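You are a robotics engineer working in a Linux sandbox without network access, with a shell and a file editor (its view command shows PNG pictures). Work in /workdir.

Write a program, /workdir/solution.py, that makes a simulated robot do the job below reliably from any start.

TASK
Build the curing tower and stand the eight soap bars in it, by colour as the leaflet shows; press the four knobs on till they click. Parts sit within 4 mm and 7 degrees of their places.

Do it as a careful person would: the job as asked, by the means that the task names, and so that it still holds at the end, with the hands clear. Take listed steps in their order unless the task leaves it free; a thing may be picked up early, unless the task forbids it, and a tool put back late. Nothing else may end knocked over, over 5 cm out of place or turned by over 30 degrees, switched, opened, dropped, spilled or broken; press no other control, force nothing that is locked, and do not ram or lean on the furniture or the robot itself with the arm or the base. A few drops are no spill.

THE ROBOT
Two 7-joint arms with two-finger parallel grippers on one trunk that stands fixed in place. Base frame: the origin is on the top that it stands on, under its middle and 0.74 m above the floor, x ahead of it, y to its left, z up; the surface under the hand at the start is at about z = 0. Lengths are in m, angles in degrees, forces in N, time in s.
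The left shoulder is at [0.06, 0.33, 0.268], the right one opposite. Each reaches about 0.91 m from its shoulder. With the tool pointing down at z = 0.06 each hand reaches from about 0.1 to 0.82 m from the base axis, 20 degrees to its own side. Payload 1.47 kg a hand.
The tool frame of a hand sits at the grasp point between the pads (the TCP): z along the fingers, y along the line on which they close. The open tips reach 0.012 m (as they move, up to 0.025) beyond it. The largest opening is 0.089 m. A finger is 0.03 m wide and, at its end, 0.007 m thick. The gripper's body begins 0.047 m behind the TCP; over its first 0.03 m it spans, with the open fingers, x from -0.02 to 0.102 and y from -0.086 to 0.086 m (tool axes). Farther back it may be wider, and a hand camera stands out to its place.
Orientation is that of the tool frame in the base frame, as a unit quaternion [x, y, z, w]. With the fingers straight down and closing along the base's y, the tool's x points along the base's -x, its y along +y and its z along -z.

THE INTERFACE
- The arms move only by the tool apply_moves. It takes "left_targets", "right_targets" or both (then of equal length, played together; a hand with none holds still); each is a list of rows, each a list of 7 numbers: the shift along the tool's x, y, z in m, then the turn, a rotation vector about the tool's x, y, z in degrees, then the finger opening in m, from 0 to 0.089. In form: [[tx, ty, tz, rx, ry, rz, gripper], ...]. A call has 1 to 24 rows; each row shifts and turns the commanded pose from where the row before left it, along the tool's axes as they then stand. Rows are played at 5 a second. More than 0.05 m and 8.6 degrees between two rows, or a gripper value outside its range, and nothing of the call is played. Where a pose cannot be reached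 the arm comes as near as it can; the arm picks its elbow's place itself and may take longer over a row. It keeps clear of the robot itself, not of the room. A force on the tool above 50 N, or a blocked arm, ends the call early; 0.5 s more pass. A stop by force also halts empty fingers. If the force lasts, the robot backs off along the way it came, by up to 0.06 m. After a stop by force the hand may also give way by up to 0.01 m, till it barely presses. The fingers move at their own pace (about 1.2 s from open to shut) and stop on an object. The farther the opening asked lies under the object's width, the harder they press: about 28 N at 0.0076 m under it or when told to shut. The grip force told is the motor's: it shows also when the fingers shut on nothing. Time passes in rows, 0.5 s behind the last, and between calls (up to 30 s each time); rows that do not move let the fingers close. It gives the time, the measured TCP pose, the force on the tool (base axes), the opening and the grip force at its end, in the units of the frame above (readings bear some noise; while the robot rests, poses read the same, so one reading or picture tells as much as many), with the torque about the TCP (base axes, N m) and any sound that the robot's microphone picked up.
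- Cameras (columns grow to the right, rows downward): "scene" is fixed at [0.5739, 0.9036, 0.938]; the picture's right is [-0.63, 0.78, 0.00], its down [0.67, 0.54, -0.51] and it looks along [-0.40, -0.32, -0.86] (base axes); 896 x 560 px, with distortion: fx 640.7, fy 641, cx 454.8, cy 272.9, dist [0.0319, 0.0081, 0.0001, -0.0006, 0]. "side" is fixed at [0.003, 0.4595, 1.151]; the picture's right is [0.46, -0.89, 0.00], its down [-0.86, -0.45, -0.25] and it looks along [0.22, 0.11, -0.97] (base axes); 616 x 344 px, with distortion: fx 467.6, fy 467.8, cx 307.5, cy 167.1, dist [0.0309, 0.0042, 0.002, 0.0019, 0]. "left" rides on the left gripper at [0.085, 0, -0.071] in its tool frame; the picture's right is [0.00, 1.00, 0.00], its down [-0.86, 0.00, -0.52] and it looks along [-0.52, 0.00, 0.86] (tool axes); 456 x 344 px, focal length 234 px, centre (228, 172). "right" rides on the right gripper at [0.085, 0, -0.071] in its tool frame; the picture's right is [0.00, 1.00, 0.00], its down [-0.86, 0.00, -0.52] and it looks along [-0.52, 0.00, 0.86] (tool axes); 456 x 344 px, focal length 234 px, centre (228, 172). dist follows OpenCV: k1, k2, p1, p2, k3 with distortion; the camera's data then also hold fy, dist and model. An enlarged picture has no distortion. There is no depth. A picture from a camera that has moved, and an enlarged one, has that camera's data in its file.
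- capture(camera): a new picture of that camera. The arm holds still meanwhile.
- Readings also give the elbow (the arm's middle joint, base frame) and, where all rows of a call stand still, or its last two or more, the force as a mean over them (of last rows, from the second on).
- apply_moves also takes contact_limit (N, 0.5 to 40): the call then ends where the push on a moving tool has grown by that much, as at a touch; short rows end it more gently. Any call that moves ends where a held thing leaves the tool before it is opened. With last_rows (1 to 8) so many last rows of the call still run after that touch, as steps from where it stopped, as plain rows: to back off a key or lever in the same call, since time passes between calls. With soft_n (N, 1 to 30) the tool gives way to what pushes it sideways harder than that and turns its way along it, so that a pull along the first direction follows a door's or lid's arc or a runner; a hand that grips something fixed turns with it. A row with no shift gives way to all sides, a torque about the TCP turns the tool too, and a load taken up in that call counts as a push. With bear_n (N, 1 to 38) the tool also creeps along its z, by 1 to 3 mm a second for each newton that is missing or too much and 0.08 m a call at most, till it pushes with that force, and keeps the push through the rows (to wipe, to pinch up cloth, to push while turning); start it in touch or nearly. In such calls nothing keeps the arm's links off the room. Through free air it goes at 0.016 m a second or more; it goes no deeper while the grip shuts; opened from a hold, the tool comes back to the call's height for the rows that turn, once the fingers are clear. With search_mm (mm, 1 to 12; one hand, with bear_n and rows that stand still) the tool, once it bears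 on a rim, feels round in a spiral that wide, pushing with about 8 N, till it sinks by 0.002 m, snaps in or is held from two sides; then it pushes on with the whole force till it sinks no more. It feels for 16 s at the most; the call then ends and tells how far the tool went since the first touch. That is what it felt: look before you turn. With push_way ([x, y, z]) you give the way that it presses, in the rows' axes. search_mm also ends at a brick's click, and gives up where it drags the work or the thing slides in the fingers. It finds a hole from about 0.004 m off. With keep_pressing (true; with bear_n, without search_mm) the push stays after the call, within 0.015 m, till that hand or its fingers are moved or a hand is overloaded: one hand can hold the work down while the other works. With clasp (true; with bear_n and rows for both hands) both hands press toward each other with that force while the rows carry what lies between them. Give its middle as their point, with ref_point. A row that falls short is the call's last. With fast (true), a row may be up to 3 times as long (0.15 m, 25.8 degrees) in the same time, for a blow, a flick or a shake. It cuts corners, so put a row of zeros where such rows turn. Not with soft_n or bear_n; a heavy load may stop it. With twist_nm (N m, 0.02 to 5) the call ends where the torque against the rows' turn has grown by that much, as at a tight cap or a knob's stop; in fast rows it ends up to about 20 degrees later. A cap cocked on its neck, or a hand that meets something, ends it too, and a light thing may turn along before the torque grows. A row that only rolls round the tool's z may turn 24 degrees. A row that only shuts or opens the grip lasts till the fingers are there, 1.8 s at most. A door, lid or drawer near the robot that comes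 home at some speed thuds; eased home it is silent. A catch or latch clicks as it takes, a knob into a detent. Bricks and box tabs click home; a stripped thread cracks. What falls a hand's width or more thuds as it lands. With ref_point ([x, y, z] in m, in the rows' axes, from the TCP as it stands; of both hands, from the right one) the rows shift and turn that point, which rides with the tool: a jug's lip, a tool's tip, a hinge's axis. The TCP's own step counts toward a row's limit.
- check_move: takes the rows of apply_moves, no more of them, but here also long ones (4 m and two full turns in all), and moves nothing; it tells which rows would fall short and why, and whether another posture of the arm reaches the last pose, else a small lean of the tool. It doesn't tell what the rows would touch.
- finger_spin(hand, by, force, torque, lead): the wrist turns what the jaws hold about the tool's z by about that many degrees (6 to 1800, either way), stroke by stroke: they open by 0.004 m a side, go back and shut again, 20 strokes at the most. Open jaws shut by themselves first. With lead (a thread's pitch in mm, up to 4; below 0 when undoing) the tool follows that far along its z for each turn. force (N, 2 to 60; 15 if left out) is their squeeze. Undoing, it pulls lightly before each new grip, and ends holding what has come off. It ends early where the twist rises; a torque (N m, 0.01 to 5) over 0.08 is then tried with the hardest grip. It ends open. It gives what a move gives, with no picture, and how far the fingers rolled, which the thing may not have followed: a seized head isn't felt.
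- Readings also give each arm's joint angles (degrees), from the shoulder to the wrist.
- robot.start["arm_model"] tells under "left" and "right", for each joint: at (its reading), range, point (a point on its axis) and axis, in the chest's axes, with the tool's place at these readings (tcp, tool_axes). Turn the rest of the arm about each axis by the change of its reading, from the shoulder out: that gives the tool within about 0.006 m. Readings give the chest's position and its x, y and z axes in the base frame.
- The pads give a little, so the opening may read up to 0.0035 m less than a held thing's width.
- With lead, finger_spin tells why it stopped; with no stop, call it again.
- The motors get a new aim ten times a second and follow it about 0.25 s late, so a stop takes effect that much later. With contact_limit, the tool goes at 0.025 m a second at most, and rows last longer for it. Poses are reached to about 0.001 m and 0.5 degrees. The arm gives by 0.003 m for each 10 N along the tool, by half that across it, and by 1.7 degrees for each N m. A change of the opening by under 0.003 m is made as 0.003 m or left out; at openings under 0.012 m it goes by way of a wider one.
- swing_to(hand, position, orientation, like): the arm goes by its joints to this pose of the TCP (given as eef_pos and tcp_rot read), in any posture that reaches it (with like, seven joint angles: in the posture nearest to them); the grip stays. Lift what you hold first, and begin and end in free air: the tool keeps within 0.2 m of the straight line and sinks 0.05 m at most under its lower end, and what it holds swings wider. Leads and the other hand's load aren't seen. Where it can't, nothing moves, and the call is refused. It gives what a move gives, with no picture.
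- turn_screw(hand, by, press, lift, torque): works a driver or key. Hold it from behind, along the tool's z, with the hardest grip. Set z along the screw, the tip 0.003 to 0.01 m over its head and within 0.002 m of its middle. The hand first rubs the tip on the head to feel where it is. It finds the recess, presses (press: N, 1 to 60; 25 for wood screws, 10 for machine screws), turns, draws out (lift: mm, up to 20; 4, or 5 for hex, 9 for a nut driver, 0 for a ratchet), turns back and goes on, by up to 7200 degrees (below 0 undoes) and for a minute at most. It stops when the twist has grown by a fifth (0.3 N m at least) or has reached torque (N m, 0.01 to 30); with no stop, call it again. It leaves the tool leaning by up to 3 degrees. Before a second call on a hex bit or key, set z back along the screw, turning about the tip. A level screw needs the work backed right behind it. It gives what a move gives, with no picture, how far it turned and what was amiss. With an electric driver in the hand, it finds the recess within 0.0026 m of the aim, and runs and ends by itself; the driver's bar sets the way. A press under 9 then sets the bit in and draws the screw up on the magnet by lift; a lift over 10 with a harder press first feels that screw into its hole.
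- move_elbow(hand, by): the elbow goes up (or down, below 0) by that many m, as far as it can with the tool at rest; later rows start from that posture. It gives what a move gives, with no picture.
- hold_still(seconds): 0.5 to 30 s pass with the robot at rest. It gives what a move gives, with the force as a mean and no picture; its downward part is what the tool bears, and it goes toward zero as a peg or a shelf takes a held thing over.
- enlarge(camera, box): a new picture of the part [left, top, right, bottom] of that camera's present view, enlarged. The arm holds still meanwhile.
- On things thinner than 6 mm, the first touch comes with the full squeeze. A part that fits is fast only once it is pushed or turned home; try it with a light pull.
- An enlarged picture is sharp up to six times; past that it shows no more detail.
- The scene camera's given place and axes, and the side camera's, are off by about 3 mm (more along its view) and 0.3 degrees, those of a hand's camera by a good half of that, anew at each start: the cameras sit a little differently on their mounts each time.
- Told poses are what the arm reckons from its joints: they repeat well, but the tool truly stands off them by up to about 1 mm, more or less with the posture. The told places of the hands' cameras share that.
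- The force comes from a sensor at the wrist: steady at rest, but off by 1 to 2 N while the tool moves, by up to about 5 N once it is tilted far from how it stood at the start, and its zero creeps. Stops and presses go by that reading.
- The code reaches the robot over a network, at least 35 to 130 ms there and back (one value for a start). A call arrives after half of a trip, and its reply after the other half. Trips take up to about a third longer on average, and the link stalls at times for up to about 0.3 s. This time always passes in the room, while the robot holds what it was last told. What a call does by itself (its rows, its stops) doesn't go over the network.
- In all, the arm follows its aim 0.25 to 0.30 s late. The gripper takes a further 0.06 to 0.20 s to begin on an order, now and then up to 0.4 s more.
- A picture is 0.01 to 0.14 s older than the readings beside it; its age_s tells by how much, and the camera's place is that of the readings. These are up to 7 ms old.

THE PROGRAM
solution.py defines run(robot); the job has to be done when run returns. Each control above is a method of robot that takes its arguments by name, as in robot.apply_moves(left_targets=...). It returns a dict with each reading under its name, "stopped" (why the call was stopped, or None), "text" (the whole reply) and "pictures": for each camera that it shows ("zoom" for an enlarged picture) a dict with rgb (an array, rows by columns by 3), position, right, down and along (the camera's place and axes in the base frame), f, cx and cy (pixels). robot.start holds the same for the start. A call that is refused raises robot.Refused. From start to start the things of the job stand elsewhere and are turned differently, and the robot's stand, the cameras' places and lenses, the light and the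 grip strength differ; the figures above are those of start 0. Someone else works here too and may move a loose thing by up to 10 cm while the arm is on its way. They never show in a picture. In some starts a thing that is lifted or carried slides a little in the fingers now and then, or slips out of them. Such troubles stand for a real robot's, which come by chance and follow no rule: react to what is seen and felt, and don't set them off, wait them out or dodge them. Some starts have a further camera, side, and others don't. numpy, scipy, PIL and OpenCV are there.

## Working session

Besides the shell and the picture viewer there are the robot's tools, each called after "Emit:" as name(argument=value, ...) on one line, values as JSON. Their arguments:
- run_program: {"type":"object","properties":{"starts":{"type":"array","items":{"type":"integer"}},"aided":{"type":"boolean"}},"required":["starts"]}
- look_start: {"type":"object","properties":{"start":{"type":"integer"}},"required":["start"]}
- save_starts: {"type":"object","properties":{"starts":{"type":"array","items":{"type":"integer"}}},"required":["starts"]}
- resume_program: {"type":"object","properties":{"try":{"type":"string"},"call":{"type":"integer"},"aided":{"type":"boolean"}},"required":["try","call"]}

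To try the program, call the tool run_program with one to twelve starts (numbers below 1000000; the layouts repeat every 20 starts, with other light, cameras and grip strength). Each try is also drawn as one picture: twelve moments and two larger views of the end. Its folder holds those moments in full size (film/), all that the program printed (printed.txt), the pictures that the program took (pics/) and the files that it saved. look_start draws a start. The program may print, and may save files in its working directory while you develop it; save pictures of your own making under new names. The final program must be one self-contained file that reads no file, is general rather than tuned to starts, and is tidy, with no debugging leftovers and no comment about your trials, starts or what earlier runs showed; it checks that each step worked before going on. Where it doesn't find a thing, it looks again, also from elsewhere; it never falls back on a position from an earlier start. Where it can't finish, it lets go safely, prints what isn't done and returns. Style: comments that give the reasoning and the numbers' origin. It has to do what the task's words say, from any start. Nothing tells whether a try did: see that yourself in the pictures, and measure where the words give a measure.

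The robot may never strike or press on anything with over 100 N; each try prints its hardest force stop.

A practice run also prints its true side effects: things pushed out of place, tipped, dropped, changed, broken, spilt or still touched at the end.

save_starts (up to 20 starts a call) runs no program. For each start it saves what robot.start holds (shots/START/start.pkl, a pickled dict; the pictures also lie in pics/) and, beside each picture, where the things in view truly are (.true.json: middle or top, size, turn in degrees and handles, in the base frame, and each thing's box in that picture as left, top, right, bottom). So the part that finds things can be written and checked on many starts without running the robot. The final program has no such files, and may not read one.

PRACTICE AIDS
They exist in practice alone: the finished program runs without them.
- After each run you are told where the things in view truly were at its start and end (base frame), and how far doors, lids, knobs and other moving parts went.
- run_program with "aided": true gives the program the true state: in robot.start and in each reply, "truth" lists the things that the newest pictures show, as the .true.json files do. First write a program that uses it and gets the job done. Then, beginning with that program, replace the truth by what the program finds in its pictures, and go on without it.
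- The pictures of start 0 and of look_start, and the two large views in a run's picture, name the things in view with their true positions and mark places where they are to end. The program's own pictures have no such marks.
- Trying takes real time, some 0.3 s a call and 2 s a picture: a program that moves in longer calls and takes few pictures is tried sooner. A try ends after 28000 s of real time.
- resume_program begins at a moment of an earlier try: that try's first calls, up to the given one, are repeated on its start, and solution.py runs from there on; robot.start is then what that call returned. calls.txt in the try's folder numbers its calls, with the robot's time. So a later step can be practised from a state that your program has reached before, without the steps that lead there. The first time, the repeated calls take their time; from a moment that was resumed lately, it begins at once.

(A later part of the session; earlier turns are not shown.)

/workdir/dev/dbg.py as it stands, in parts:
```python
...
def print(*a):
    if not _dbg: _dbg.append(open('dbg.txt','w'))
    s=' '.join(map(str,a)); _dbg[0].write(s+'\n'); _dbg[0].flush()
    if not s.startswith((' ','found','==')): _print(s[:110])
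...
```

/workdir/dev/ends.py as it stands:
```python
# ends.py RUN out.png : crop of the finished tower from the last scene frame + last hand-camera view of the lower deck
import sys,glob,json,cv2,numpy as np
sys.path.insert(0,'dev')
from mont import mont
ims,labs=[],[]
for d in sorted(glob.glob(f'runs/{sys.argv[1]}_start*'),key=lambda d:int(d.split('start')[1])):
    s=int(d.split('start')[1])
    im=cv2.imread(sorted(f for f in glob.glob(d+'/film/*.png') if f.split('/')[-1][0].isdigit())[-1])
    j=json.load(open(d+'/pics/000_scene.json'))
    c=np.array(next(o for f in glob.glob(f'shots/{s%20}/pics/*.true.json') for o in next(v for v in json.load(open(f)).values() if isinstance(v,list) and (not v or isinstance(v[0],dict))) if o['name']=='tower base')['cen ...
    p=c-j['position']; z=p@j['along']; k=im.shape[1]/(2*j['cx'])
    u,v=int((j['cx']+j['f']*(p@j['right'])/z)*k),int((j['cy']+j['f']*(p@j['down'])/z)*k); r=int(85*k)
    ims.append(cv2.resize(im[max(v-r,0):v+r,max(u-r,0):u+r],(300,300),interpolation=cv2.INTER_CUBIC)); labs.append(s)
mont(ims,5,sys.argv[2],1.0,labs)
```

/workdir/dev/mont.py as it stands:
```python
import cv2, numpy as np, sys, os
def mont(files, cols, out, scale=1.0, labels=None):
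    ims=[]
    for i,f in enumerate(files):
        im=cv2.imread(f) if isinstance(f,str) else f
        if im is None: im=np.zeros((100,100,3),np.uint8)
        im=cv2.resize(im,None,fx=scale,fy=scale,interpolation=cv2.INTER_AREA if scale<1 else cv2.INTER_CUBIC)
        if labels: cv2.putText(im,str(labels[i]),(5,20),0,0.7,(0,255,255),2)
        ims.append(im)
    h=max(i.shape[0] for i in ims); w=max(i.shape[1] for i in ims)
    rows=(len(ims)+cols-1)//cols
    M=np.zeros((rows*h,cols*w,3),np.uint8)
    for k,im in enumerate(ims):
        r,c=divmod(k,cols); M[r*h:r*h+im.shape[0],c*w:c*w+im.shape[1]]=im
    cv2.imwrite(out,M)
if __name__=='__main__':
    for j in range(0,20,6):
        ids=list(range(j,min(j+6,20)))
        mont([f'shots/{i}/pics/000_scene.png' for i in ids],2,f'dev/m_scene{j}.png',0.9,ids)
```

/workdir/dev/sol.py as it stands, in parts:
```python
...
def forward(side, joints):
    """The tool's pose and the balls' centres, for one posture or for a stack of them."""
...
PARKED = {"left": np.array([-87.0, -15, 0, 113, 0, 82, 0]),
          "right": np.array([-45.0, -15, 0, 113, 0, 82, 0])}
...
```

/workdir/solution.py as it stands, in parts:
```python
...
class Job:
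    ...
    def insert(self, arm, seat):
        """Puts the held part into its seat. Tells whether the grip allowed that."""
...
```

View /workdir/pics/ends039.png

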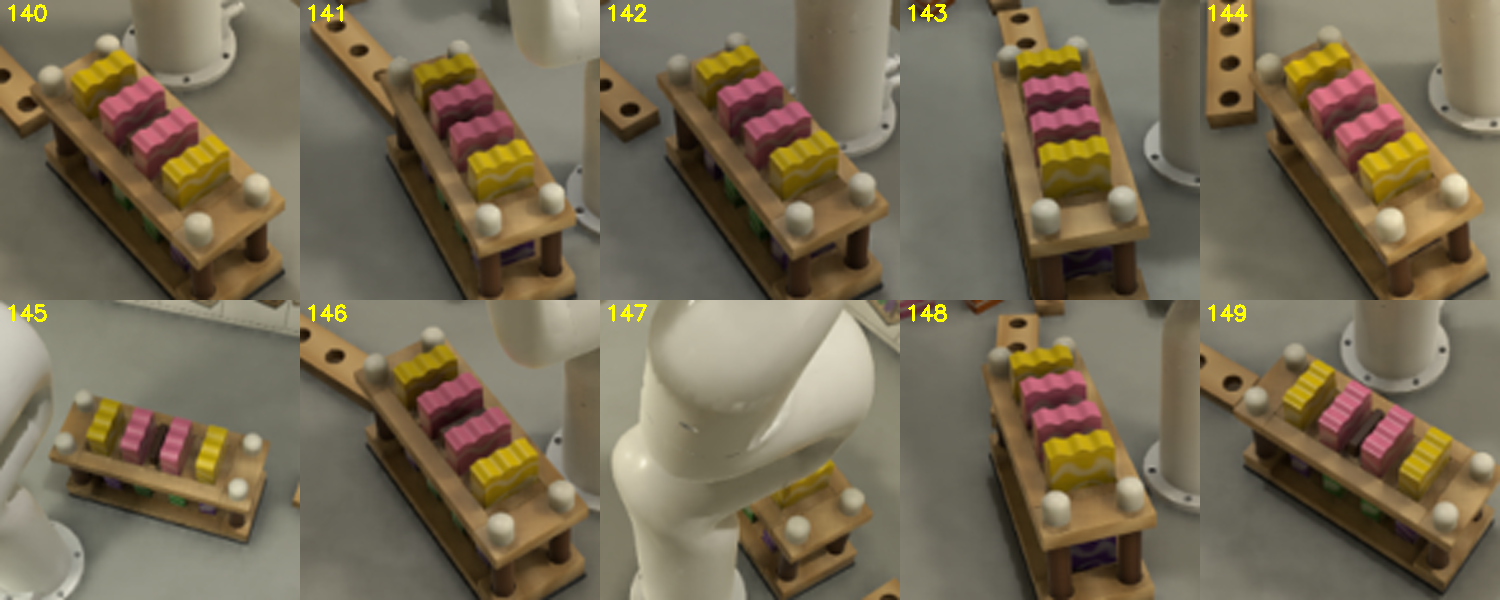

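```bash
cd /workdir; python3 - <<'P'
import sys,glob,cv2
sys.path.insert(0,'dev')
from mont import mont
fs=sorted(glob.glob('runs/039_start147/pics/*_left.png'))[-12:]
mont([cv2.imread(f) for f in fs],4,'pics/late147.png',0.7,[f.split('/')[-1][:3] for f in fs])
P
grep -n -i -E "start|trial|earlier|debug|truth|aided|open\(|pickle|import os|print\(" solution.py | grep -v "arm.open\|self.open"
```

```text
146:            start = planes[:, :3] @ eye[:, None] + planes[:, 3:] - margin
148:            outside = start[:, 0] > 0
150:                crossing = start / np.where(start == end, 1e-9, start - end)
393:        if colour.startswith("mark"):
630:def footprint(shape, pose, size):
675:        inside = footprint(shape, turn(Z, yaw) @ rest, size)
888:# From the arm model in robot.start: the joints turn about z and y by turns, and the left
1191:    def line_is_free(self, start, end):
1192:        return self.is_free(np.linspace(start, end, 2 + int(abs(end - start).max() / 2.5)))
1194:    def detour(self, start, end):
1196:        trees = [[start]], [[end]]
1198:            via = start + (end - start) * self.arm.random.uniform(0.1, 0.9)
1220:        starts = part.pose @ part.shape.spins
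1221:        costs = grip_costs + tilt_cost(starts[:, None] @ tools).min(0)
1226:            options += [(cost + (arm.side == "right") + 1.5 * past_mast, arm, part, starts, grip)
1229:    for cost, arm, part, starts, grip in sorted(options, key=lambda option: option[0]):
1233:        if not room.hand_fits(starts @ grip.tool, grip.width + 2 * TAKE_GAP, [0]).any():
1238:        take = put and room.spot(starts, grip, TAKE_GAP)
1246:        starts = best.part.pose @ best.part.shape.spins
1247:        roomy = Room(best.arm, spare=0.003).spot(starts, best.grip, TAKE_GAP)
1275:        self.read(robot.start)
1370:    def open(self, opening):
2017:            print(f"{name}: {mishap}")
2067:        print("Not done: " + ", ".join(not_done) if not_done else "The tower is complete.")
```

View /workdir/pics/late147.png

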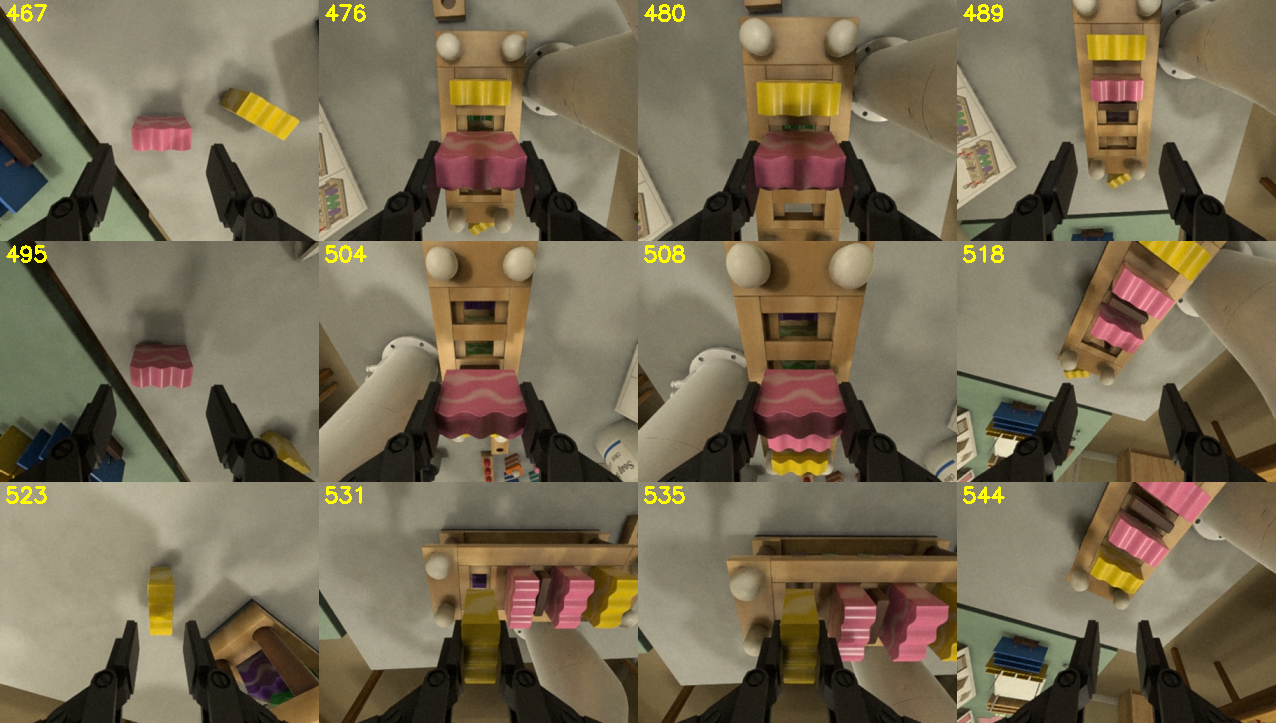

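```bash
cd /workdir; sed -n 700,1330p solution.py | grep -n -E '^\s*#|"""' | cut -c1-130 | head -120
```

```text
6:            # The floor beyond the table is of a dull yellow.
25:    """What is known of the work place: the parts, and all that the arms must keep off."""
33:        # Until the table has been seen, the arms stay above all that may stand on it.
46:        """For the time being, the arms keep off this thing as well."""
58:        """Takes up a part, as the one of its kind that was lost nearest to it."""
65:        """The leaflet stands at the far side; the tub and another leaflet are right of it."""
79:        """The table ends on the left at the first line that is nowhere grey. The next table
80:        bears a plate rack and a leaflet."""
89:        """The rack lies along the posts, if they all stand in one row."""
99:        """Clutter is what is neither a part nor bare table; later views can only lessen it.
100:        unseen tells whether it stays where these views show nothing."""
108:        """Poses on the table or in the rack at which there is a patch of the thing's colour."""
111:        # A knob in shade makes a fainter patch than many a light spot on the table.
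120:        """Things in those of the poses where none of that colour is known, nor the leaflet or
121:        a column stands. A place that has misled twice is passed over."""
131:        """Takes up the likeliest things of this kind that stand as they were laid out."""
142:        """Things of this kind, best first, that lie on the table in any way, on top of
143:        something, or in one of the seats. With a hint, only its place is looked at."""
156:        # A knob's patch is too small to tell which way it lies.
161:        # To rest level is likelier than to lean on something.
170:        """Whether there is bare table under and round the part in each of these poses."""
176:        """A few places with much bare table round them, at the left arm's ease."""
188:# ---------------------------------------------------------------- the arms' geometry
189:# From the arm model in robot.start: the joints turn about z and y by turns, and the left
190:# arm's readings mirror the right one's. Shoulder to elbow, elbow to wrist, wrist to TCP:
193:# Less than the full ranges: swing_to will not carry a load past a straight wrist (joint 6
194:# at 0), nor bring the upper arm down to the level (joint 2) or roll it over (joint 3).
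198:# Balls that fill the left arm as pictures show it: link, place in its frame, radius (mm).
210:    """Rotation matrices about one axis, for an array of angles."""
218:    """The tool's pose and the balls' centres, for one posture or for a stack of them."""
236:    """All postures that give the tool's pose, in closed form for each angle of joint 7."""
244:        # The line from shoulder to wrist, seen from links 4 and 6, fixes joints 5 and 6.
262:    """The nearest posture with the tool that much higher, by Newton's method, or None."""
275:    """How awkward a posture is: elbow out of the upright plane, a joint near its end."""
282:    """Points all over the hand, and a finer set on the fingers alone."""
289:    """For each posture, how near the wrist and the hand come to the links before them."""
297:# ---------------------------------------------------------------- planning
298:# Margins. check_move reports a clash from about 28 mm off a column (for the fingers, as if
299:# they stood 18 mm wider apart), 22 mm off the other arm and 18 mm off the arm's own links.
301:# These cover the errors of the shapes and of the fits.
303:# The fingers stand off a part by this much before they take it, and after they let go.
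305:# A straight rise is checked at steps of this height, which is less than a link's radius.
307:# At this tilt, the hand's body is only 16 mm higher than its tips.
309:# This is about the strain of a posture with both the upper arm and the forearm rolled over.
311:# Out of the way, high over each end of the table.
325:    """One way to have a held part at a place: its pose, and the arm's posture there."""
341:    """Ways to hold the shape. Best is a 22 mm deep bite, in line with its middle. A tilted
342:    hand gets at a low thing only with the pads' lower corner, hence the side steps."""
354:                # The pads are 28 mm wide and reach from 1 to 38 mm behind the tips.
374:    """Where one arm may be, given the table as it is known and the other arm's posture."""
377:        """The other arm is parked, if not given. care is the share of the margins that is kept,
378:        and spare is kept besides from all but the table."""
385:        # The other arm's balls differ little in size, so all are taken as the largest.
397:        """Whether the hand can come straight down to each of these poses."""
411:        """Whether each posture keeps the links clear, and the hand off the robot."""
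424:        """Whether the arm may swing through all these postures, with what it holds. It keeps
425:        above the height of loose things everywhere, as they may have been moved."""
435:        """The postures that the arm passes as the tool rises."""
445:        """Clear postures for any of these poses, the easiest first, each with its index."""
467:        """The easiest of a part's poses at which the hand has room, opened by the gap on each
468:        side, and that the arm can reach and rise from."""
478:        """Postures for a swing from over the present pose to over the goal, as low as it can
479:        be, and round about if need be."""
480:        # The arm rises by rows, for which it has the joints' full ranges.
496:        """Grows trees of free lines from both ends to random postures, until they meet."""
515:    """The simplest way to bring one of the parts to one of the goal poses in one grip."""
525:            # The left arm is nearer to the work, but neither should reach past the mast.
541:            # Awkward postures are a late resort.
546:        # A closer look will move the part by a millimetre or two.
554:# ---------------------------------------------------------------- moving
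556:    """Something went wrong that a new look and another try may put right."""
560:    """Tool poses from which the camera shows the target, some degrees above the picture's
562:    leans that way from the vertical."""
569:    """One arm with its hand and camera."""
594:        """Equal rows that lead in a straight line from the commanded pose to this one."""
601:        """The posture that the arm was making for is not to be tried again, and if the robot
602:        would not go there, nor is that pose of the tool."""
611:        """Goes in a straight line, then stands for some rows. Tells why it stopped, if it did."""
623:        """A move through free air. After a push, the robot's commanded pose may differ from
624:        the one reckoned here, so a miss is put right once."""
```

Emit:
run_program(starts=[150,151,152,153,154,155,156,157,158,159], aided=false)

```text
start 150: the program ran to its end; ended at 855 s after 538 calls; force stops 0; side effects: none; picture: runs/040_start150/film.png
truly, at the start (base frame, m): tower base middle [0.221, 0.296, 0.017], turned -87.0 degrees; slatted shelf middle [0.363, 0.283, 0.019], turned -90.0 degrees; tower post middle [0.233, 0.11, 0.066], turned -94.0 degrees; tower post middle [0.229, 0.058, 0.066], turned -94.0 degrees; tower post middle [0.225, 0.007, 0.066], turned -94.0 degrees; tower post middle [0.221, -0.045, 0.066], turned -94.0 degrees; purple soap bar middle [0.113, 0.445, 0.024], turned -109.0 degrees; green soap bar middle [0.26, 0.471, 0.024], turned 92.0 degrees; green soap bar middle [0.093, 0.589, 0.024], turned -12.0 degrees; purple soap bar middle [0.345, 0.575, 0.024], turned 11.0 degrees; yellow soap bar middle [0.189, 0.529, 0.024], turned -83.0 degrees; pink soap bar middle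 [0.266, 0.565, 0.024], turned 164.0 degrees; pink soap bar middle [0.192, 0.571, 0.024], turned -88.0 degrees; yellow soap bar middle [0.345, 0.45, 0.024], turned 97.0 degrees; post knob middle [0.118, 0.16, 0.012], turned -9.0 degrees; post knob middle [0.008, 0.135, 0.012], turned 67.0 degrees
truly, at the end (base frame, m): tower base middle [0.221, 0.296, 0.017], turned -87.0 degrees; slatted shelf middle [0.221, 0.296, 0.123], turned -87.0 degrees; tower post middle [0.258, 0.19, 0.072], turned -77.0 degrees; tower post middle [0.196, 0.187, 0.072], turned -57.0 degrees; tower post middle [0.246, 0.406, 0.072], turned -1.0 degrees; tower post middle [0.185, 0.403, 0.072], turned 9.0 degrees; purple soap bar middle [0.218, 0.362, 0.041], turned -87.0 degrees; green soap bar middle [0.223, 0.273, 0.041], turned 93.0 degrees; green soap bar middle [0.219, 0.321, 0.041], turned -87.0 degrees; purple soap bar middle [0.224, 0.231, 0.041], turned 93.0 degrees; yellow soap bar middle [0.217, 0.362, 0.137], turned -87.0 degrees; pink soap bar middle [0.222, 0.272, 0.137], turned 93.0 degrees; pink soap bar middle [0.22, 0.32, 0.137], turned -87.0 degrees; yellow soap bar middle [0.225, 0.23, 0.137], turned 93.0 degrees; post knob middle [0.185, 0.403, 0.132], turned 130.0 degrees; post knob middle [0.246, 0.406, 0.132], turned 174.0 degrees
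purple bar: the part slipped out of the fingers
The tower is complete.

start 151: the program ran to its end; ended at 927 s after 542 calls; force stops 0; side effects: none; picture: runs/040_start151/film.png
truly, at the start (base frame, m): tower base middle [0.199, 0.412, 0.017], turned 100.0 degrees; slatted shelf middle [0.391, 0.366, 0.019], turned -80.0 degrees; tower post middle [0.242, 0.23, 0.066], turned -89.0 degrees; tower post middle [0.242, 0.178, 0.066], turned -89.0 degrees; tower post middle [0.243, 0.126, 0.066], turned -89.0 degrees; tower post middle [0.243, 0.074, 0.066], turned -89.0 degrees; purple soap bar middle [0.238, 0.578, 0.024], turned -90.0 degrees; green soap bar middle [0.382, 0.622, 0.024], turned -90.0 degrees; green soap bar middle [0.159, 0.729, 0.024], turned -43.0 degrees; purple soap bar middle [0.292, 0.658, 0.024], turned -89.0 degrees; yellow soap bar middle [0.197, 0.625, 0.024], turned -76.0 degrees; pink soap bar middle [0.338, 0.721, 0.024], turned -36.0 degrees; pink soap bar middle [0.058, 0.627, 0.024], turned 163.0 degrees; yellow soap bar middle [0.352, 0.55, 0.024], turned -34.0 degrees; post knob middle [0.315, 0.196, 0.012], turned -34.0 degrees; post knob middle [0.163, 0.221, 0.012], turned 63.0 degrees
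truly, at the end (base frame, m): tower base middle [0.199, 0.412, 0.017], turned 100.0 degrees; slatted shelf middle [0.198, 0.412, 0.123], turned -80.0 degrees; tower post middle [0.249, 0.311, 0.072], turned -1.0 degrees; tower post middle [0.187, 0.3, 0.072], turned -62.0 degrees; tower post middle [0.21, 0.524, 0.072], turned -4.0 degrees; tower post middle [0.149, 0.513, 0.072], turned 21.0 degrees; purple soap bar middle [0.211, 0.347, 0.041], turned -80.0 degrees; green soap bar middle [0.203, 0.388, 0.041], turned -80.0 degrees; green soap bar middle [0.195, 0.436, 0.041], turned 100.0 degrees; purple soap bar middle [0.187, 0.477, 0.041], turned -80.0 degrees; yellow soap bar middle [0.187, 0.477, 0.137], turned -80.0 degrees; pink soap bar middle [0.194, 0.435, 0.137], turned -80.0 degrees; pink soap bar middle [0.203, 0.389, 0.137], turned 100.0 degrees; yellow soap bar middle [0.211, 0.347, 0.137], turned -80.0 degrees; post knob middle [0.249, 0.311, 0.132], turned -10.0 degrees; post knob middle [0.21, 0.524, 0.132], turned 130.0 degrees
green bar: a part is not where it was seen
The tower is complete.

start 152: the program ran to its end; ended at 910 s after 542 calls; force stops 0; side effects: none; picture: runs/040_start152/film.png
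truly, at the start (base frame, m): tower base middle [0.206, 0.305, 0.017], turned -85.0 degrees; slatted shelf middle [0.357, 0.296, 0.019], turned -80.0 degrees; tower post middle [0.257, 0.096, 0.066], turned -90.0 degrees; tower post middle [0.256, 0.044, 0.066], turned -90.0 degrees; tower post middle [0.256, -0.008, 0.066], turned -90.0 degrees; tower post middle [0.256, -0.06, 0.066], turned -90.0 degrees; purple soap bar middle [0.087, 0.431, 0.024], turned -71.0 degrees; green soap bar middle [0.399, 0.539, 0.024], turned -141.0 degrees; green soap bar middle [0.119, 0.522, 0.024], turned -72.0 degrees; purple soap bar middle [0.292, 0.538, 0.024], turned 146.0 degrees; yellow soap bar middle [0.221, 0.52, 0.024], turned -108.0 degrees; pink soap bar middle [0.323, 0.615, 0.024], turned 0.0 degrees; pink soap bar middle [0.188, 0.579, 0.024], turned -90.0 degrees; yellow soap bar middle [0.371, 0.458, 0.024], turned 95.0 degrees; post knob middle [0.2, 0.04, 0.012], turned 158.0 degrees; post knob middle [0.102, 0.223, 0.012], turned -101.0 degrees
truly, at the end (base frame, m): tower base middle [0.206, 0.305, 0.017], turned -85.0 degrees; slatted shelf middle [0.206, 0.305, 0.123], turned -85.0 degrees; tower post middle [0.247, 0.2, 0.072], turned -51.0 degrees; tower post middle [0.184, 0.195, 0.072], turned -21.0 degrees; tower post middle [0.227, 0.416, 0.072], turned -28.0 degrees; tower post middle [0.165, 0.41, 0.072], turned 125.0 degrees; purple soap bar middle [0.2, 0.371, 0.041], turned -85.0 degrees; green soap bar middle [0.204, 0.329, 0.041], turned -85.0 degrees; green soap bar middle [0.207, 0.282, 0.041], turned -85.0 degrees; purple soap bar middle [0.212, 0.24, 0.041], turned 95.0 degrees; yellow soap bar middle [0.2, 0.371, 0.137], turned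 -85.0 degrees; pink soap bar middle [0.204, 0.329, 0.137], turned -85.0 degrees; pink soap bar middle [0.208, 0.281, 0.137], turned 95.0 degrees; yellow soap bar middle [0.212, 0.239, 0.137], turned 95.0 degrees; post knob middle [0.247, 0.2, 0.132], turned 166.0 degrees; post knob middle [0.165, 0.41, 0.132], turned 53.0 degrees
purple bar: the part slipped out of the fingers
The tower is complete.

start 153: the program ran to its end; ended at 860 s after 554 calls; force stops 0; side effects: none; picture: runs/040_start153/film.png
truly, at the start (base frame, m): tower base middle [0.215, 0.3, 0.017], turned -90.0 degrees; slatted shelf middle [0.367, 0.306, 0.019], turned -95.0 degrees; tower post middle [0.237, 0.121, 0.066], turned -113.0 degrees; tower post middle [0.217, 0.073, 0.066], turned -113.0 degrees; tower post middle [0.197, 0.025, 0.066], turned -113.0 degrees; tower post middle [0.176, -0.023, 0.066], turned -113.0 degrees; purple soap bar middle [0.04, 0.481, 0.024], turned 4.0 degrees; green soap bar middle [0.255, 0.556, 0.024], turned 179.0 degrees; green soap bar middle [0.111, 0.535, 0.024], turned -101.0 degrees; purple soap bar middle [0.395, 0.598, 0.024], turned 96.0 degrees; yellow soap bar middle [0.188, 0.492, 0.024], turned -85.0 degrees; pink soap bar middle [0.339, 0.523, 0.024], turned -89.0 degrees; pink soap bar middle [0.12, 0.588, 0.024], turned -96.0 degrees; yellow soap bar middle [0.263, 0.473, 0.024], turned -96.0 degrees; post knob middle [-0.041, 0.064, 0.012], turned -172.0 degrees; post knob middle [0.026, 0.176, 0.012], turned 1.0 degrees
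truly, at the end (base frame, m): tower base middle [0.215, 0.3, 0.017], turned -90.0 degrees; slatted shelf middle [0.215, 0.3, 0.123], turned -90.0 degrees; tower post middle [0.246, 0.192, 0.072], turned -98.0 degrees; tower post middle [0.184, 0.192, 0.072], turned -83.0 degrees; tower post middle [0.246, 0.408, 0.072], turned -20.0 degrees; tower post middle [0.184, 0.408, 0.072], turned -53.0 degrees; purple soap bar middle [0.214, 0.234, 0.041], turned -90.0 degrees; green soap bar middle [0.214, 0.324, 0.041], turned 90.0 degrees; green soap bar middle [0.215, 0.276, 0.041], turned -90.0 degrees; purple soap bar middle [0.215, 0.366, 0.041], turned -90.0 degrees; yellow soap bar middle [0.215, 0.234, 0.137], turned 90.0 degrees; pink soap bar middle [0.215, 0.275, 0.137], turned -90.0 degrees; pink soap bar middle [0.215, 0.324, 0.137], turned -90.0 degrees; yellow soap bar middle [0.215, 0.366, 0.137], turned -90.0 degrees; post knob middle [0.184, 0.408, 0.132], turned 117.0 degrees; post knob middle [0.246, 0.408, 0.132], turned 91.0 degrees
pink bar: the part slipped out of the fingers
The tower is complete.

start 154: the program ran to its end; ended at 897 s after 544 calls; force stops 0; side effects: none; picture: runs/040_start154/film.png
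truly, at the start (base frame, m): tower base middle [0.215, 0.5, 0.017], turned -90.0 degrees; slatted shelf middle [0.356, 0.508, 0.019], turned -84.0 degrees; tower post middle [0.246, 0.321, 0.066], turned -90.0 degrees; tower post middle [0.246, 0.269, 0.066], turned -90.0 degrees; tower post middle [0.246, 0.217, 0.066], turned -90.0 degrees; tower post middle [0.246, 0.165, 0.066], turned -90.0 degrees; purple soap bar middle [0.063, 0.57, 0.024], turned 87.0 degrees; green soap bar middle [0.404, 0.689, 0.024], turned 91.0 degrees; green soap bar middle [0.13, 0.794, 0.024], turned -6.0 degrees; purple soap bar middle [0.358, 0.785, 0.024], turned -79.0 degrees; yellow soap bar middle [0.108, 0.685, 0.024], turned -58.0 degrees; pink soap bar middle [0.281, 0.751, 0.024], turned -122.0 degrees; pink soap bar middle [0.066, 0.757, 0.024], turned -72.0 degrees; yellow soap bar middle [0.202, 0.696, 0.024], turned -80.0 degrees; post knob middle [0.307, 0.282, 0.012], turned -15.0 degrees; post knob middle [0.446, 0.317, 0.012], turned -169.0 degrees
truly, at the end (base frame, m): tower base middle [0.215, 0.5, 0.017], turned -90.0 degrees; slatted shelf middle [0.214, 0.5, 0.123], turned -90.0 degrees; tower post middle [0.184, 0.392, 0.072], turned -73.0 degrees; tower post middle [0.246, 0.392, 0.072], turned -53.0 degrees; tower post middle [0.246, 0.608, 0.072], turned -75.0 degrees; tower post middle [0.184, 0.608, 0.072], turned 38.0 degrees; purple soap bar middle [0.215, 0.434, 0.041], turned 91.0 degrees; green soap bar middle [0.214, 0.476, 0.041], turned 90.0 degrees; green soap bar middle [0.215, 0.524, 0.041], turned -90.0 degrees; purple soap bar middle [0.214, 0.566, 0.041], turned -90.0 degrees; yellow soap bar middle [0.215, 0.434, 0.137], turned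 -90.0 degrees; pink soap bar middle [0.215, 0.476, 0.137], turned -90.0 degrees; pink soap bar middle [0.214, 0.524, 0.137], turned -90.0 degrees; yellow soap bar middle [0.214, 0.566, 0.137], turned -90.0 degrees; post knob middle [0.246, 0.392, 0.132], turned 21.0 degrees; post knob middle [0.246, 0.608, 0.132], turned -80.0 degrees
yellow bar: the part slipped out of the fingers
The tower is complete.

start 155: the program ran to its end; ended at 779 s after 508 calls; force stops 0; side effects: none; picture: runs/040_start155/film.png
truly, at the start (base frame, m): tower base middle [0.214, 0.197, 0.017], turned -87.0 degrees; slatted shelf middle [0.348, 0.148, 0.019], turned -87.0 degrees; tower post middle [0.123, -0.007, 0.066], turned -63.0 degrees; tower post middle [0.146, -0.054, 0.066], turned -63.0 degrees; tower post middle [0.169, -0.1, 0.066], turned -63.0 degrees; tower post middle [0.193, -0.147, 0.066], turned -63.0 degrees; purple soap bar middle [0.183, 0.363, 0.024], turned -92.0 degrees; green soap bar middle [0.389, 0.35, 0.024], turned -1.0 degrees; green soap bar middle [0.109, 0.545, 0.024], turned 92.0 degrees; purple soap bar middle [0.328, 0.468, 0.024], turned -80.0 degrees; yellow soap bar middle [0.115, 0.415, 0.024], turned -106.0 degrees; pink soap bar middle [0.257, 0.539, 0.024], turned -77.0 degrees; pink soap bar middle [0.219, 0.492, 0.024], turned -94.0 degrees; yellow soap bar middle [0.284, 0.417, 0.024], turned 88.0 degrees; post knob middle [0.297, -0.018, 0.012], turned -95.0 degrees; post knob middle [0.12, 0.184, 0.012], turned -74.0 degrees
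truly, at the end (base frame, m): tower base middle [0.214, 0.197, 0.017], turned -87.0 degrees; slatted shelf middle [0.214, 0.197, 0.123], turned -86.0 degrees; tower post middle [0.19, 0.088, 0.072], turned -74.0 degrees; tower post middle [0.238, 0.307, 0.072], turned -127.0 degrees; tower post middle [0.177, 0.303, 0.072], turned -28.0 degrees; tower post middle [0.252, 0.091, 0.072], turned -72.0 degrees; purple soap bar middle [0.209, 0.262, 0.041], turned -87.0 degrees; green soap bar middle [0.215, 0.173, 0.041], turned -87.0 degrees; green soap bar middle [0.213, 0.221, 0.041], turned 93.0 degrees; purple soap bar middle [0.218, 0.131, 0.041], turned -86.0 degrees; yellow soap bar middle [0.211, 0.264, 0.137], turned 94.0 degrees; pink soap bar middle [0.214, 0.221, 0.137], turned -86.0 degrees; pink soap bar middle [0.216, 0.173, 0.137], turned 94.0 degrees; yellow soap bar middle [0.218, 0.132, 0.137], turned 94.0 degrees; post knob middle [0.252, 0.091, 0.132], turned -89.0 degrees; post knob middle [0.177, 0.303, 0.132], turned 38.0 degrees
The tower is complete.

start 156: the program ran to its end; ended at 849 s after 544 calls; force stops 0; side effects: none; picture: runs/040_start156/film.png
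truly, at the start (base frame, m): tower base middle [0.215, 0.4, 0.017], turned -90.0 degrees; slatted shelf middle [0.348, 0.409, 0.019], turned -81.0 degrees; tower post middle [0.275, 0.219, 0.066], turned -97.0 degrees; tower post middle [0.268, 0.167, 0.066], turned -97.0 degrees; tower post middle [0.261, 0.116, 0.066], turned -97.0 degrees; tower post middle [0.255, 0.064, 0.066], turned -97.0 degrees; purple soap bar middle [0.192, 0.567, 0.024], turned 89.0 degrees; green soap bar middle [0.355, 0.628, 0.024], turned -76.0 degrees; green soap bar middle [0.086, 0.687, 0.024], turned -159.0 degrees; purple soap bar middle [0.335, 0.679, 0.024], turned -84.0 degrees; yellow soap bar middle [0.101, 0.534, 0.024], turned 86.0 degrees; pink soap bar middle [0.335, 0.731, 0.024], turned -88.0 degrees; pink soap bar middle [0.169, 0.716, 0.024], turned -94.0 degrees; yellow soap bar middle [0.209, 0.613, 0.024], turned -98.0 degrees; post knob middle [0.157, 0.202, 0.012], turned -92.0 degrees; post knob middle [0.371, 0.101, 0.012], turned 63.0 degrees
truly, at the end (base frame, m): tower base middle [0.215, 0.4, 0.017], turned -90.0 degrees; slatted shelf middle [0.215, 0.4, 0.123], turned -90.0 degrees; tower post middle [0.246, 0.292, 0.072], turned -22.0 degrees; tower post middle [0.184, 0.292, 0.072], turned -97.0 degrees; tower post middle [0.246, 0.508, 0.072], turned -9.0 degrees; tower post middle [0.184, 0.508, 0.072], turned 23.0 degrees; purple soap bar middle [0.214, 0.334, 0.041], turned 90.0 degrees; green soap bar middle [0.214, 0.376, 0.041], turned 90.0 degrees; green soap bar middle [0.215, 0.424, 0.041], turned -90.0 degrees; purple soap bar middle [0.214, 0.466, 0.041], turned -90.0 degrees; yellow soap bar middle [0.215, 0.466, 0.137], turned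 90.0 degrees; pink soap bar middle [0.215, 0.424, 0.137], turned -90.0 degrees; pink soap bar middle [0.216, 0.376, 0.137], turned -90.0 degrees; yellow soap bar middle [0.215, 0.334, 0.137], turned -90.0 degrees; post knob middle [0.184, 0.508, 0.132], turned 16.0 degrees; post knob middle [0.246, 0.508, 0.132], turned 78.0 degrees
green bar: the part slipped out of the fingers
The tower is complete.

start 157: the program ran to its end; ended at 811 s after 495 calls; force stops 0; side effects: none; picture: runs/040_start157/film.png
truly, at the start (base frame, m): tower base middle [0.205, 0.297, 0.017], turned -87.0 degrees; slatted shelf middle [0.341, 0.273, 0.019], turned -96.0 degrees; tower post middle [0.218, 0.12, 0.066], turned -85.0 degrees; tower post middle [0.223, 0.069, 0.066], turned -85.0 degrees; tower post middle [0.227, 0.017, 0.066], turned -85.0 degrees; tower post middle [0.232, -0.035, 0.066], turned -85.0 degrees; purple soap bar middle [0.027, 0.47, 0.024], turned 6.0 degrees; green soap bar middle [0.389, 0.51, 0.024], turned -61.0 degrees; green soap bar middle [0.209, 0.636, 0.024], turned 85.0 degrees; purple soap bar middle [0.161, 0.473, 0.024], turned -93.0 degrees; yellow soap bar middle [0.188, 0.534, 0.024], turned -74.0 degrees; pink soap bar middle [0.343, 0.606, 0.024], turned -155.0 degrees; pink soap bar middle [0.062, 0.58, 0.024], turned -118.0 degrees; yellow soap bar middle [0.299, 0.483, 0.024], turned 110.0 degrees; post knob middle [0.38, 0.447, 0.012], turned 78.0 degrees; post knob middle [0.395, 0.008, 0.012], turned 46.0 degrees
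truly, at the end (base frame, m): tower base middle [0.204, 0.297, 0.017], turned -87.0 degrees; slatted shelf middle [0.205, 0.297, 0.123], turned -87.0 degrees; tower post middle [0.241, 0.191, 0.072], turned -62.0 degrees; tower post middle [0.179, 0.188, 0.072], turned -8.0 degrees; tower post middle [0.23, 0.407, 0.072], turned -12.0 degrees; tower post middle [0.168, 0.404, 0.072], turned -8.0 degrees; purple soap bar middle [0.201, 0.363, 0.041], turned -88.0 degrees; green soap bar middle [0.206, 0.274, 0.041], turned 93.0 degrees; green soap bar middle [0.203, 0.321, 0.041], turned -88.0 degrees; purple soap bar middle [0.208, 0.232, 0.041], turned -87.0 degrees; yellow soap bar middle [0.202, 0.362, 0.137], turned -88.0 degrees; pink soap bar middle [0.203, 0.321, 0.137], turned -87.0 degrees; pink soap bar middle [0.206, 0.273, 0.137], turned 92.0 degrees; yellow soap bar middle [0.208, 0.231, 0.137], turned 92.0 degrees; post knob middle [0.23, 0.407, 0.132], turned 63.0 degrees; post knob middle [0.179, 0.188, 0.132], turned 60.0 degrees
The tower is complete.

start 158: the program ran to its end; ended at 797 s after 516 calls; force stops 0; side effects: none; picture: runs/040_start158/film.png
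truly, at the start (base frame, m): tower base middle [0.123, 0.578, 0.017], turned -175.0 degrees; slatted shelf middle [0.351, 0.491, 0.019], turned -98.0 degrees; tower post middle [0.245, 0.315, 0.066], turned -77.0 degrees; tower post middle [0.257, 0.265, 0.066], turned -77.0 degrees; tower post middle [0.268, 0.214, 0.066], turned -77.0 degrees; tower post middle [0.28, 0.163, 0.066], turned -77.0 degrees; purple soap bar middle [0.232, 0.677, 0.024], turned -75.0 degrees; green soap bar middle [0.376, 0.706, 0.024], turned -121.0 degrees; green soap bar middle [0.109, 0.768, 0.024], turned -70.0 degrees; purple soap bar middle [0.392, 0.777, 0.024], turned -93.0 degrees; yellow soap bar middle [0.127, 0.709, 0.024], turned -100.0 degrees; pink soap bar middle [0.312, 0.792, 0.024], turned -157.0 degrees; pink soap bar middle [0.187, 0.763, 0.024], turned -95.0 degrees; yellow soap bar middle [0.344, 0.654, 0.024], turned 88.0 degrees; post knob middle [0.13, 0.484, 0.012], turned 135.0 degrees; post knob middle [0.159, 0.299, 0.012], turned 97.0 degrees
truly, at the end (base frame, m): tower base middle [0.123, 0.578, 0.017], turned -175.0 degrees; slatted shelf middle [0.123, 0.578, 0.123], turned 5.0 degrees; tower post middle [0.233, 0.556, 0.072], turned 2.0 degrees; tower post middle [0.017, 0.538, 0.072], turned 38.0 degrees; tower post middle [0.013, 0.6, 0.072], turned 51.0 degrees; tower post middle [0.229, 0.618, 0.072], turned 16.0 degrees; purple soap bar middle [0.058, 0.572, 0.041], turned 5.0 degrees; green soap bar middle [0.148, 0.58, 0.041], turned -175.0 degrees; green soap bar middle [0.1, 0.576, 0.041], turned -175.0 degrees; purple soap bar middle [0.19, 0.584, 0.041], turned -175.0 degrees; yellow soap bar middle [0.057, 0.573, 0.137], turned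 -175.0 degrees; pink soap bar middle [0.148, 0.58, 0.137], turned -175.0 degrees; pink soap bar middle [0.099, 0.576, 0.137], turned -175.0 degrees; yellow soap bar middle [0.189, 0.583, 0.137], turned -176.0 degrees; post knob middle [0.229, 0.618, 0.132], turned 121.0 degrees; post knob middle [0.233, 0.556, 0.132], turned 131.0 degrees
The tower is complete.

start 159: the program ran to its end; ended at 772 s after 497 calls; force stops 0; side effects: none; picture: runs/040_start159/film.png
truly, at the start (base frame, m): tower base middle [0.215, 0.4, 0.017], turned -90.0 degrees; slatted shelf middle [0.402, 0.298, 0.019], turned -93.0 degrees; tower post middle [0.233, 0.213, 0.066], turned -84.0 degrees; tower post middle [0.238, 0.161, 0.066], turned -84.0 degrees; tower post middle [0.244, 0.11, 0.066], turned -84.0 degrees; tower post middle [0.25, 0.058, 0.066], turned -84.0 degrees; purple soap bar middle [0.021, 0.614, 0.024], turned -119.0 degrees; green soap bar middle [0.385, 0.591, 0.024], turned -70.0 degrees; green soap bar middle [0.12, 0.73, 0.024], turned 46.0 degrees; purple soap bar middle [0.254, 0.73, 0.024], turned 87.0 degrees; yellow soap bar middle [0.133, 0.593, 0.024], turned -114.0 degrees; pink soap bar middle [0.46, 0.687, 0.024], turned -21.0 degrees; pink soap bar middle [0.207, 0.678, 0.024], turned -78.0 degrees; yellow soap bar middle [0.288, 0.589, 0.024], turned -97.0 degrees; post knob middle [0.089, 0.511, 0.012], turned 66.0 degrees; post knob middle [0.074, 0.127, 0.012], turned 77.0 degrees
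truly, at the end (base frame, m): tower base middle [0.215, 0.4, 0.017], turned -90.0 degrees; slatted shelf middle [0.215, 0.4, 0.123], turned -90.0 degrees; tower post middle [0.246, 0.292, 0.072], turned -54.0 degrees; tower post middle [0.184, 0.292, 0.072], turned -53.0 degrees; tower post middle [0.246, 0.508, 0.072], turned -8.0 degrees; tower post middle [0.184, 0.508, 0.072], turned 9.0 degrees; purple soap bar middle [0.216, 0.334, 0.041], turned 90.0 degrees; green soap bar middle [0.216, 0.376, 0.041], turned 90.0 degrees; green soap bar middle [0.215, 0.424, 0.041], turned -90.0 degrees; purple soap bar middle [0.215, 0.466, 0.041], turned 90.0 degrees; yellow soap bar middle [0.215, 0.466, 0.137], turned -90.0 degrees; pink soap bar middle [0.215, 0.423, 0.137], turned -90.0 degrees; pink soap bar middle [0.215, 0.376, 0.137], turned -90.0 degrees; yellow soap bar middle [0.215, 0.334, 0.137], turned -90.0 degrees; post knob middle [0.184, 0.292, 0.132], turned -53.0 degrees; post knob middle [0.246, 0.292, 0.132], turned 137.0 degrees
The tower is complete.
```

```bash
cd /workdir; export OMP_NUM_THREADS=1; python3 dev/ends.py 040 pics/ends040.png; cmp solution.py dev/final_v2.py && cmp solution.py runs/040_start159/solution.py && echo same; cat runs/038_start*/printed.txt runs/039_start*/printed.txt runs/040_start*/printed.txt | sed 's/^[a-z ]*: //' | sort | uniq -c; grep -l slipped runs/03[89]_start*/printed.txt runs/040_start*/printed.txt | wc -l; grep -h slipped runs/03[89]_start*/printed.txt runs/040_start*/printed.txt | sort | uniq -c
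```

```text
same
     30 The tower is complete.
      1 a part is not where it was seen
      2 the fingers shut to 0 mm
      1 the part did not go in
     12 the part slipped out of the fingers
      1 the tower had to be looked at from on high
10
      3 green bar: the part slipped out of the fingers
      1 pink bar: the part slipped out of the fingers
      5 purple bar: the part slipped out of the fingers
      2 shelf: the part slipped out of the fingers
      1 yellow bar: the part slipped out of the fingers
```

View /workdir/pics/ends040.png

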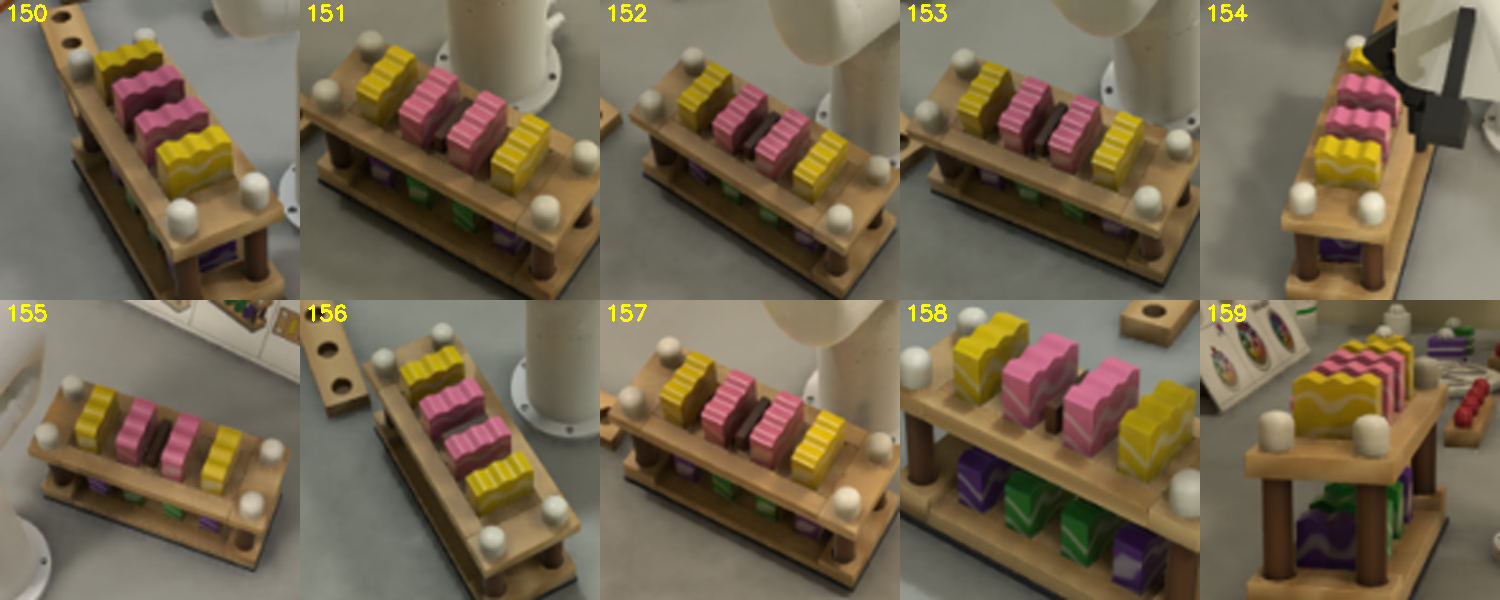

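```bash
cd /workdir; python3 - <<'P'
import sys,glob,cv2
sys.path.insert(0,'dev')
from mont import mont
ims,labs=[],[]
for s in (154,158,159):
    fs=sorted(glob.glob(f'runs/040_start{s}/pics/*_left.png'))
    for f in [fs[i] for i in (-15,-13,-11,-7,-3,-1)]:
        ims.append(cv2.imread(f)); labs.append(f"{s}/{f.split('/')[-1][:3]}")
mont(ims,6,'pics/late040.png',0.6,labs)
P
cd dev; python3 -c "
from sol import *
for s in PARKED: print(s, forward(s,PARKED[s])[0][:3,3].round(3))"; tail -4 ../runs/040_start154/calls.txt
```

```text
left [0.081 0.73  0.347]
right [ 0.343 -0.613  0.347]
541 889.5 s swing_to
542 890.6 s hold_still
543 890.6 s capture
544 896.6 s swing_to
```

View /workdir/pics/late040.png

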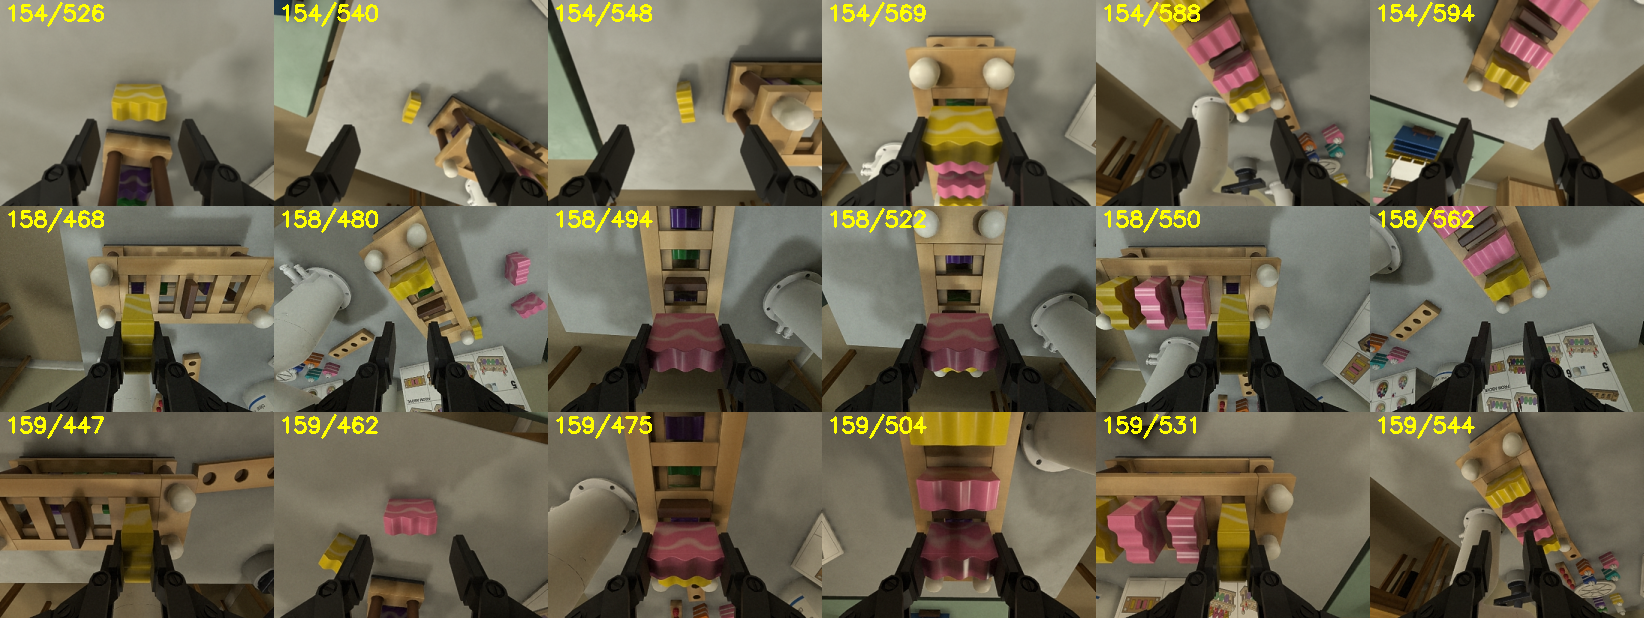

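View /workdir/runs/040_start154/film.png

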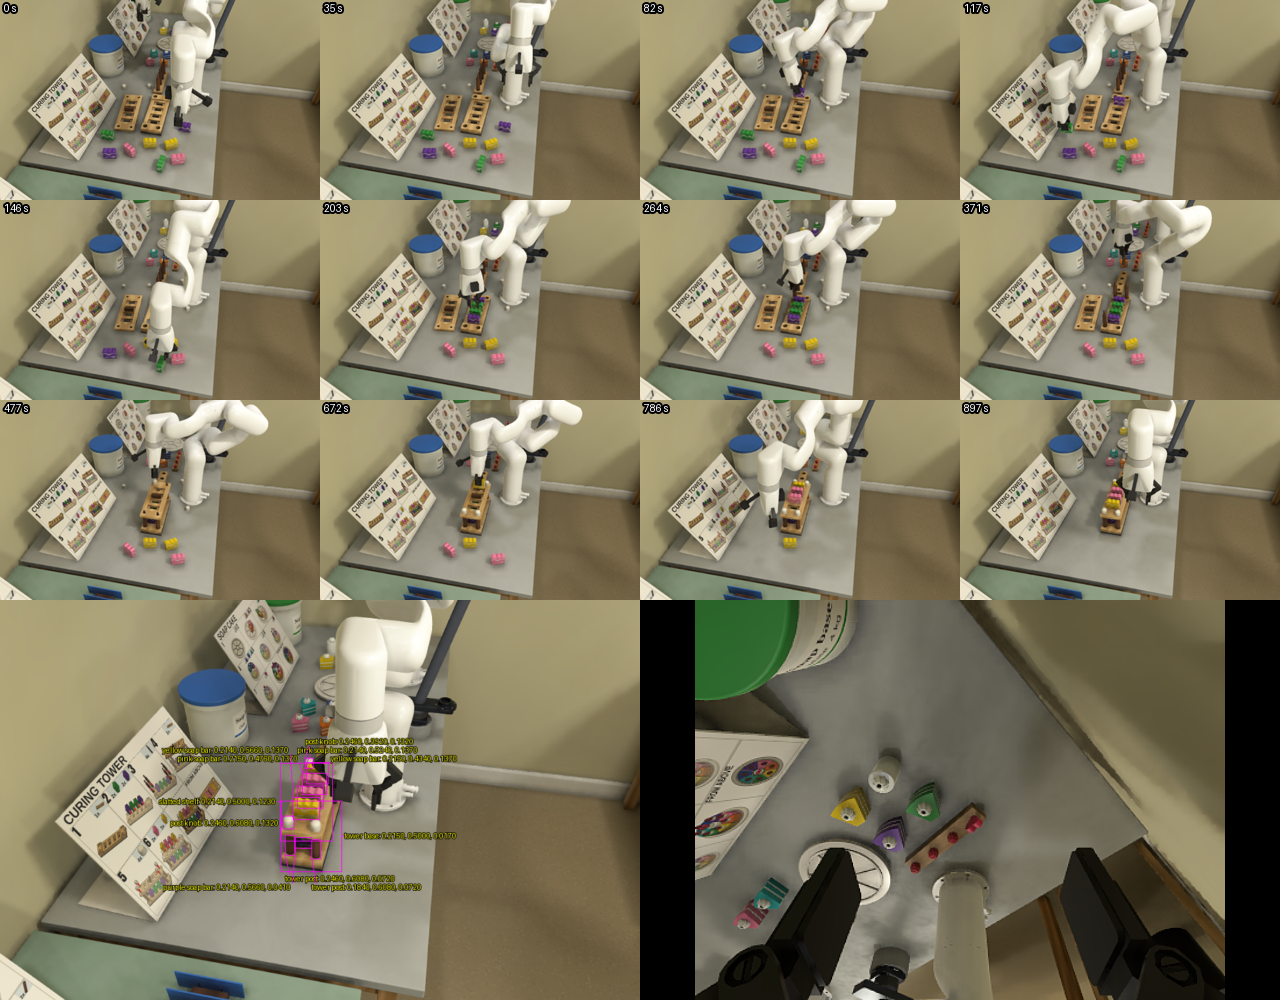

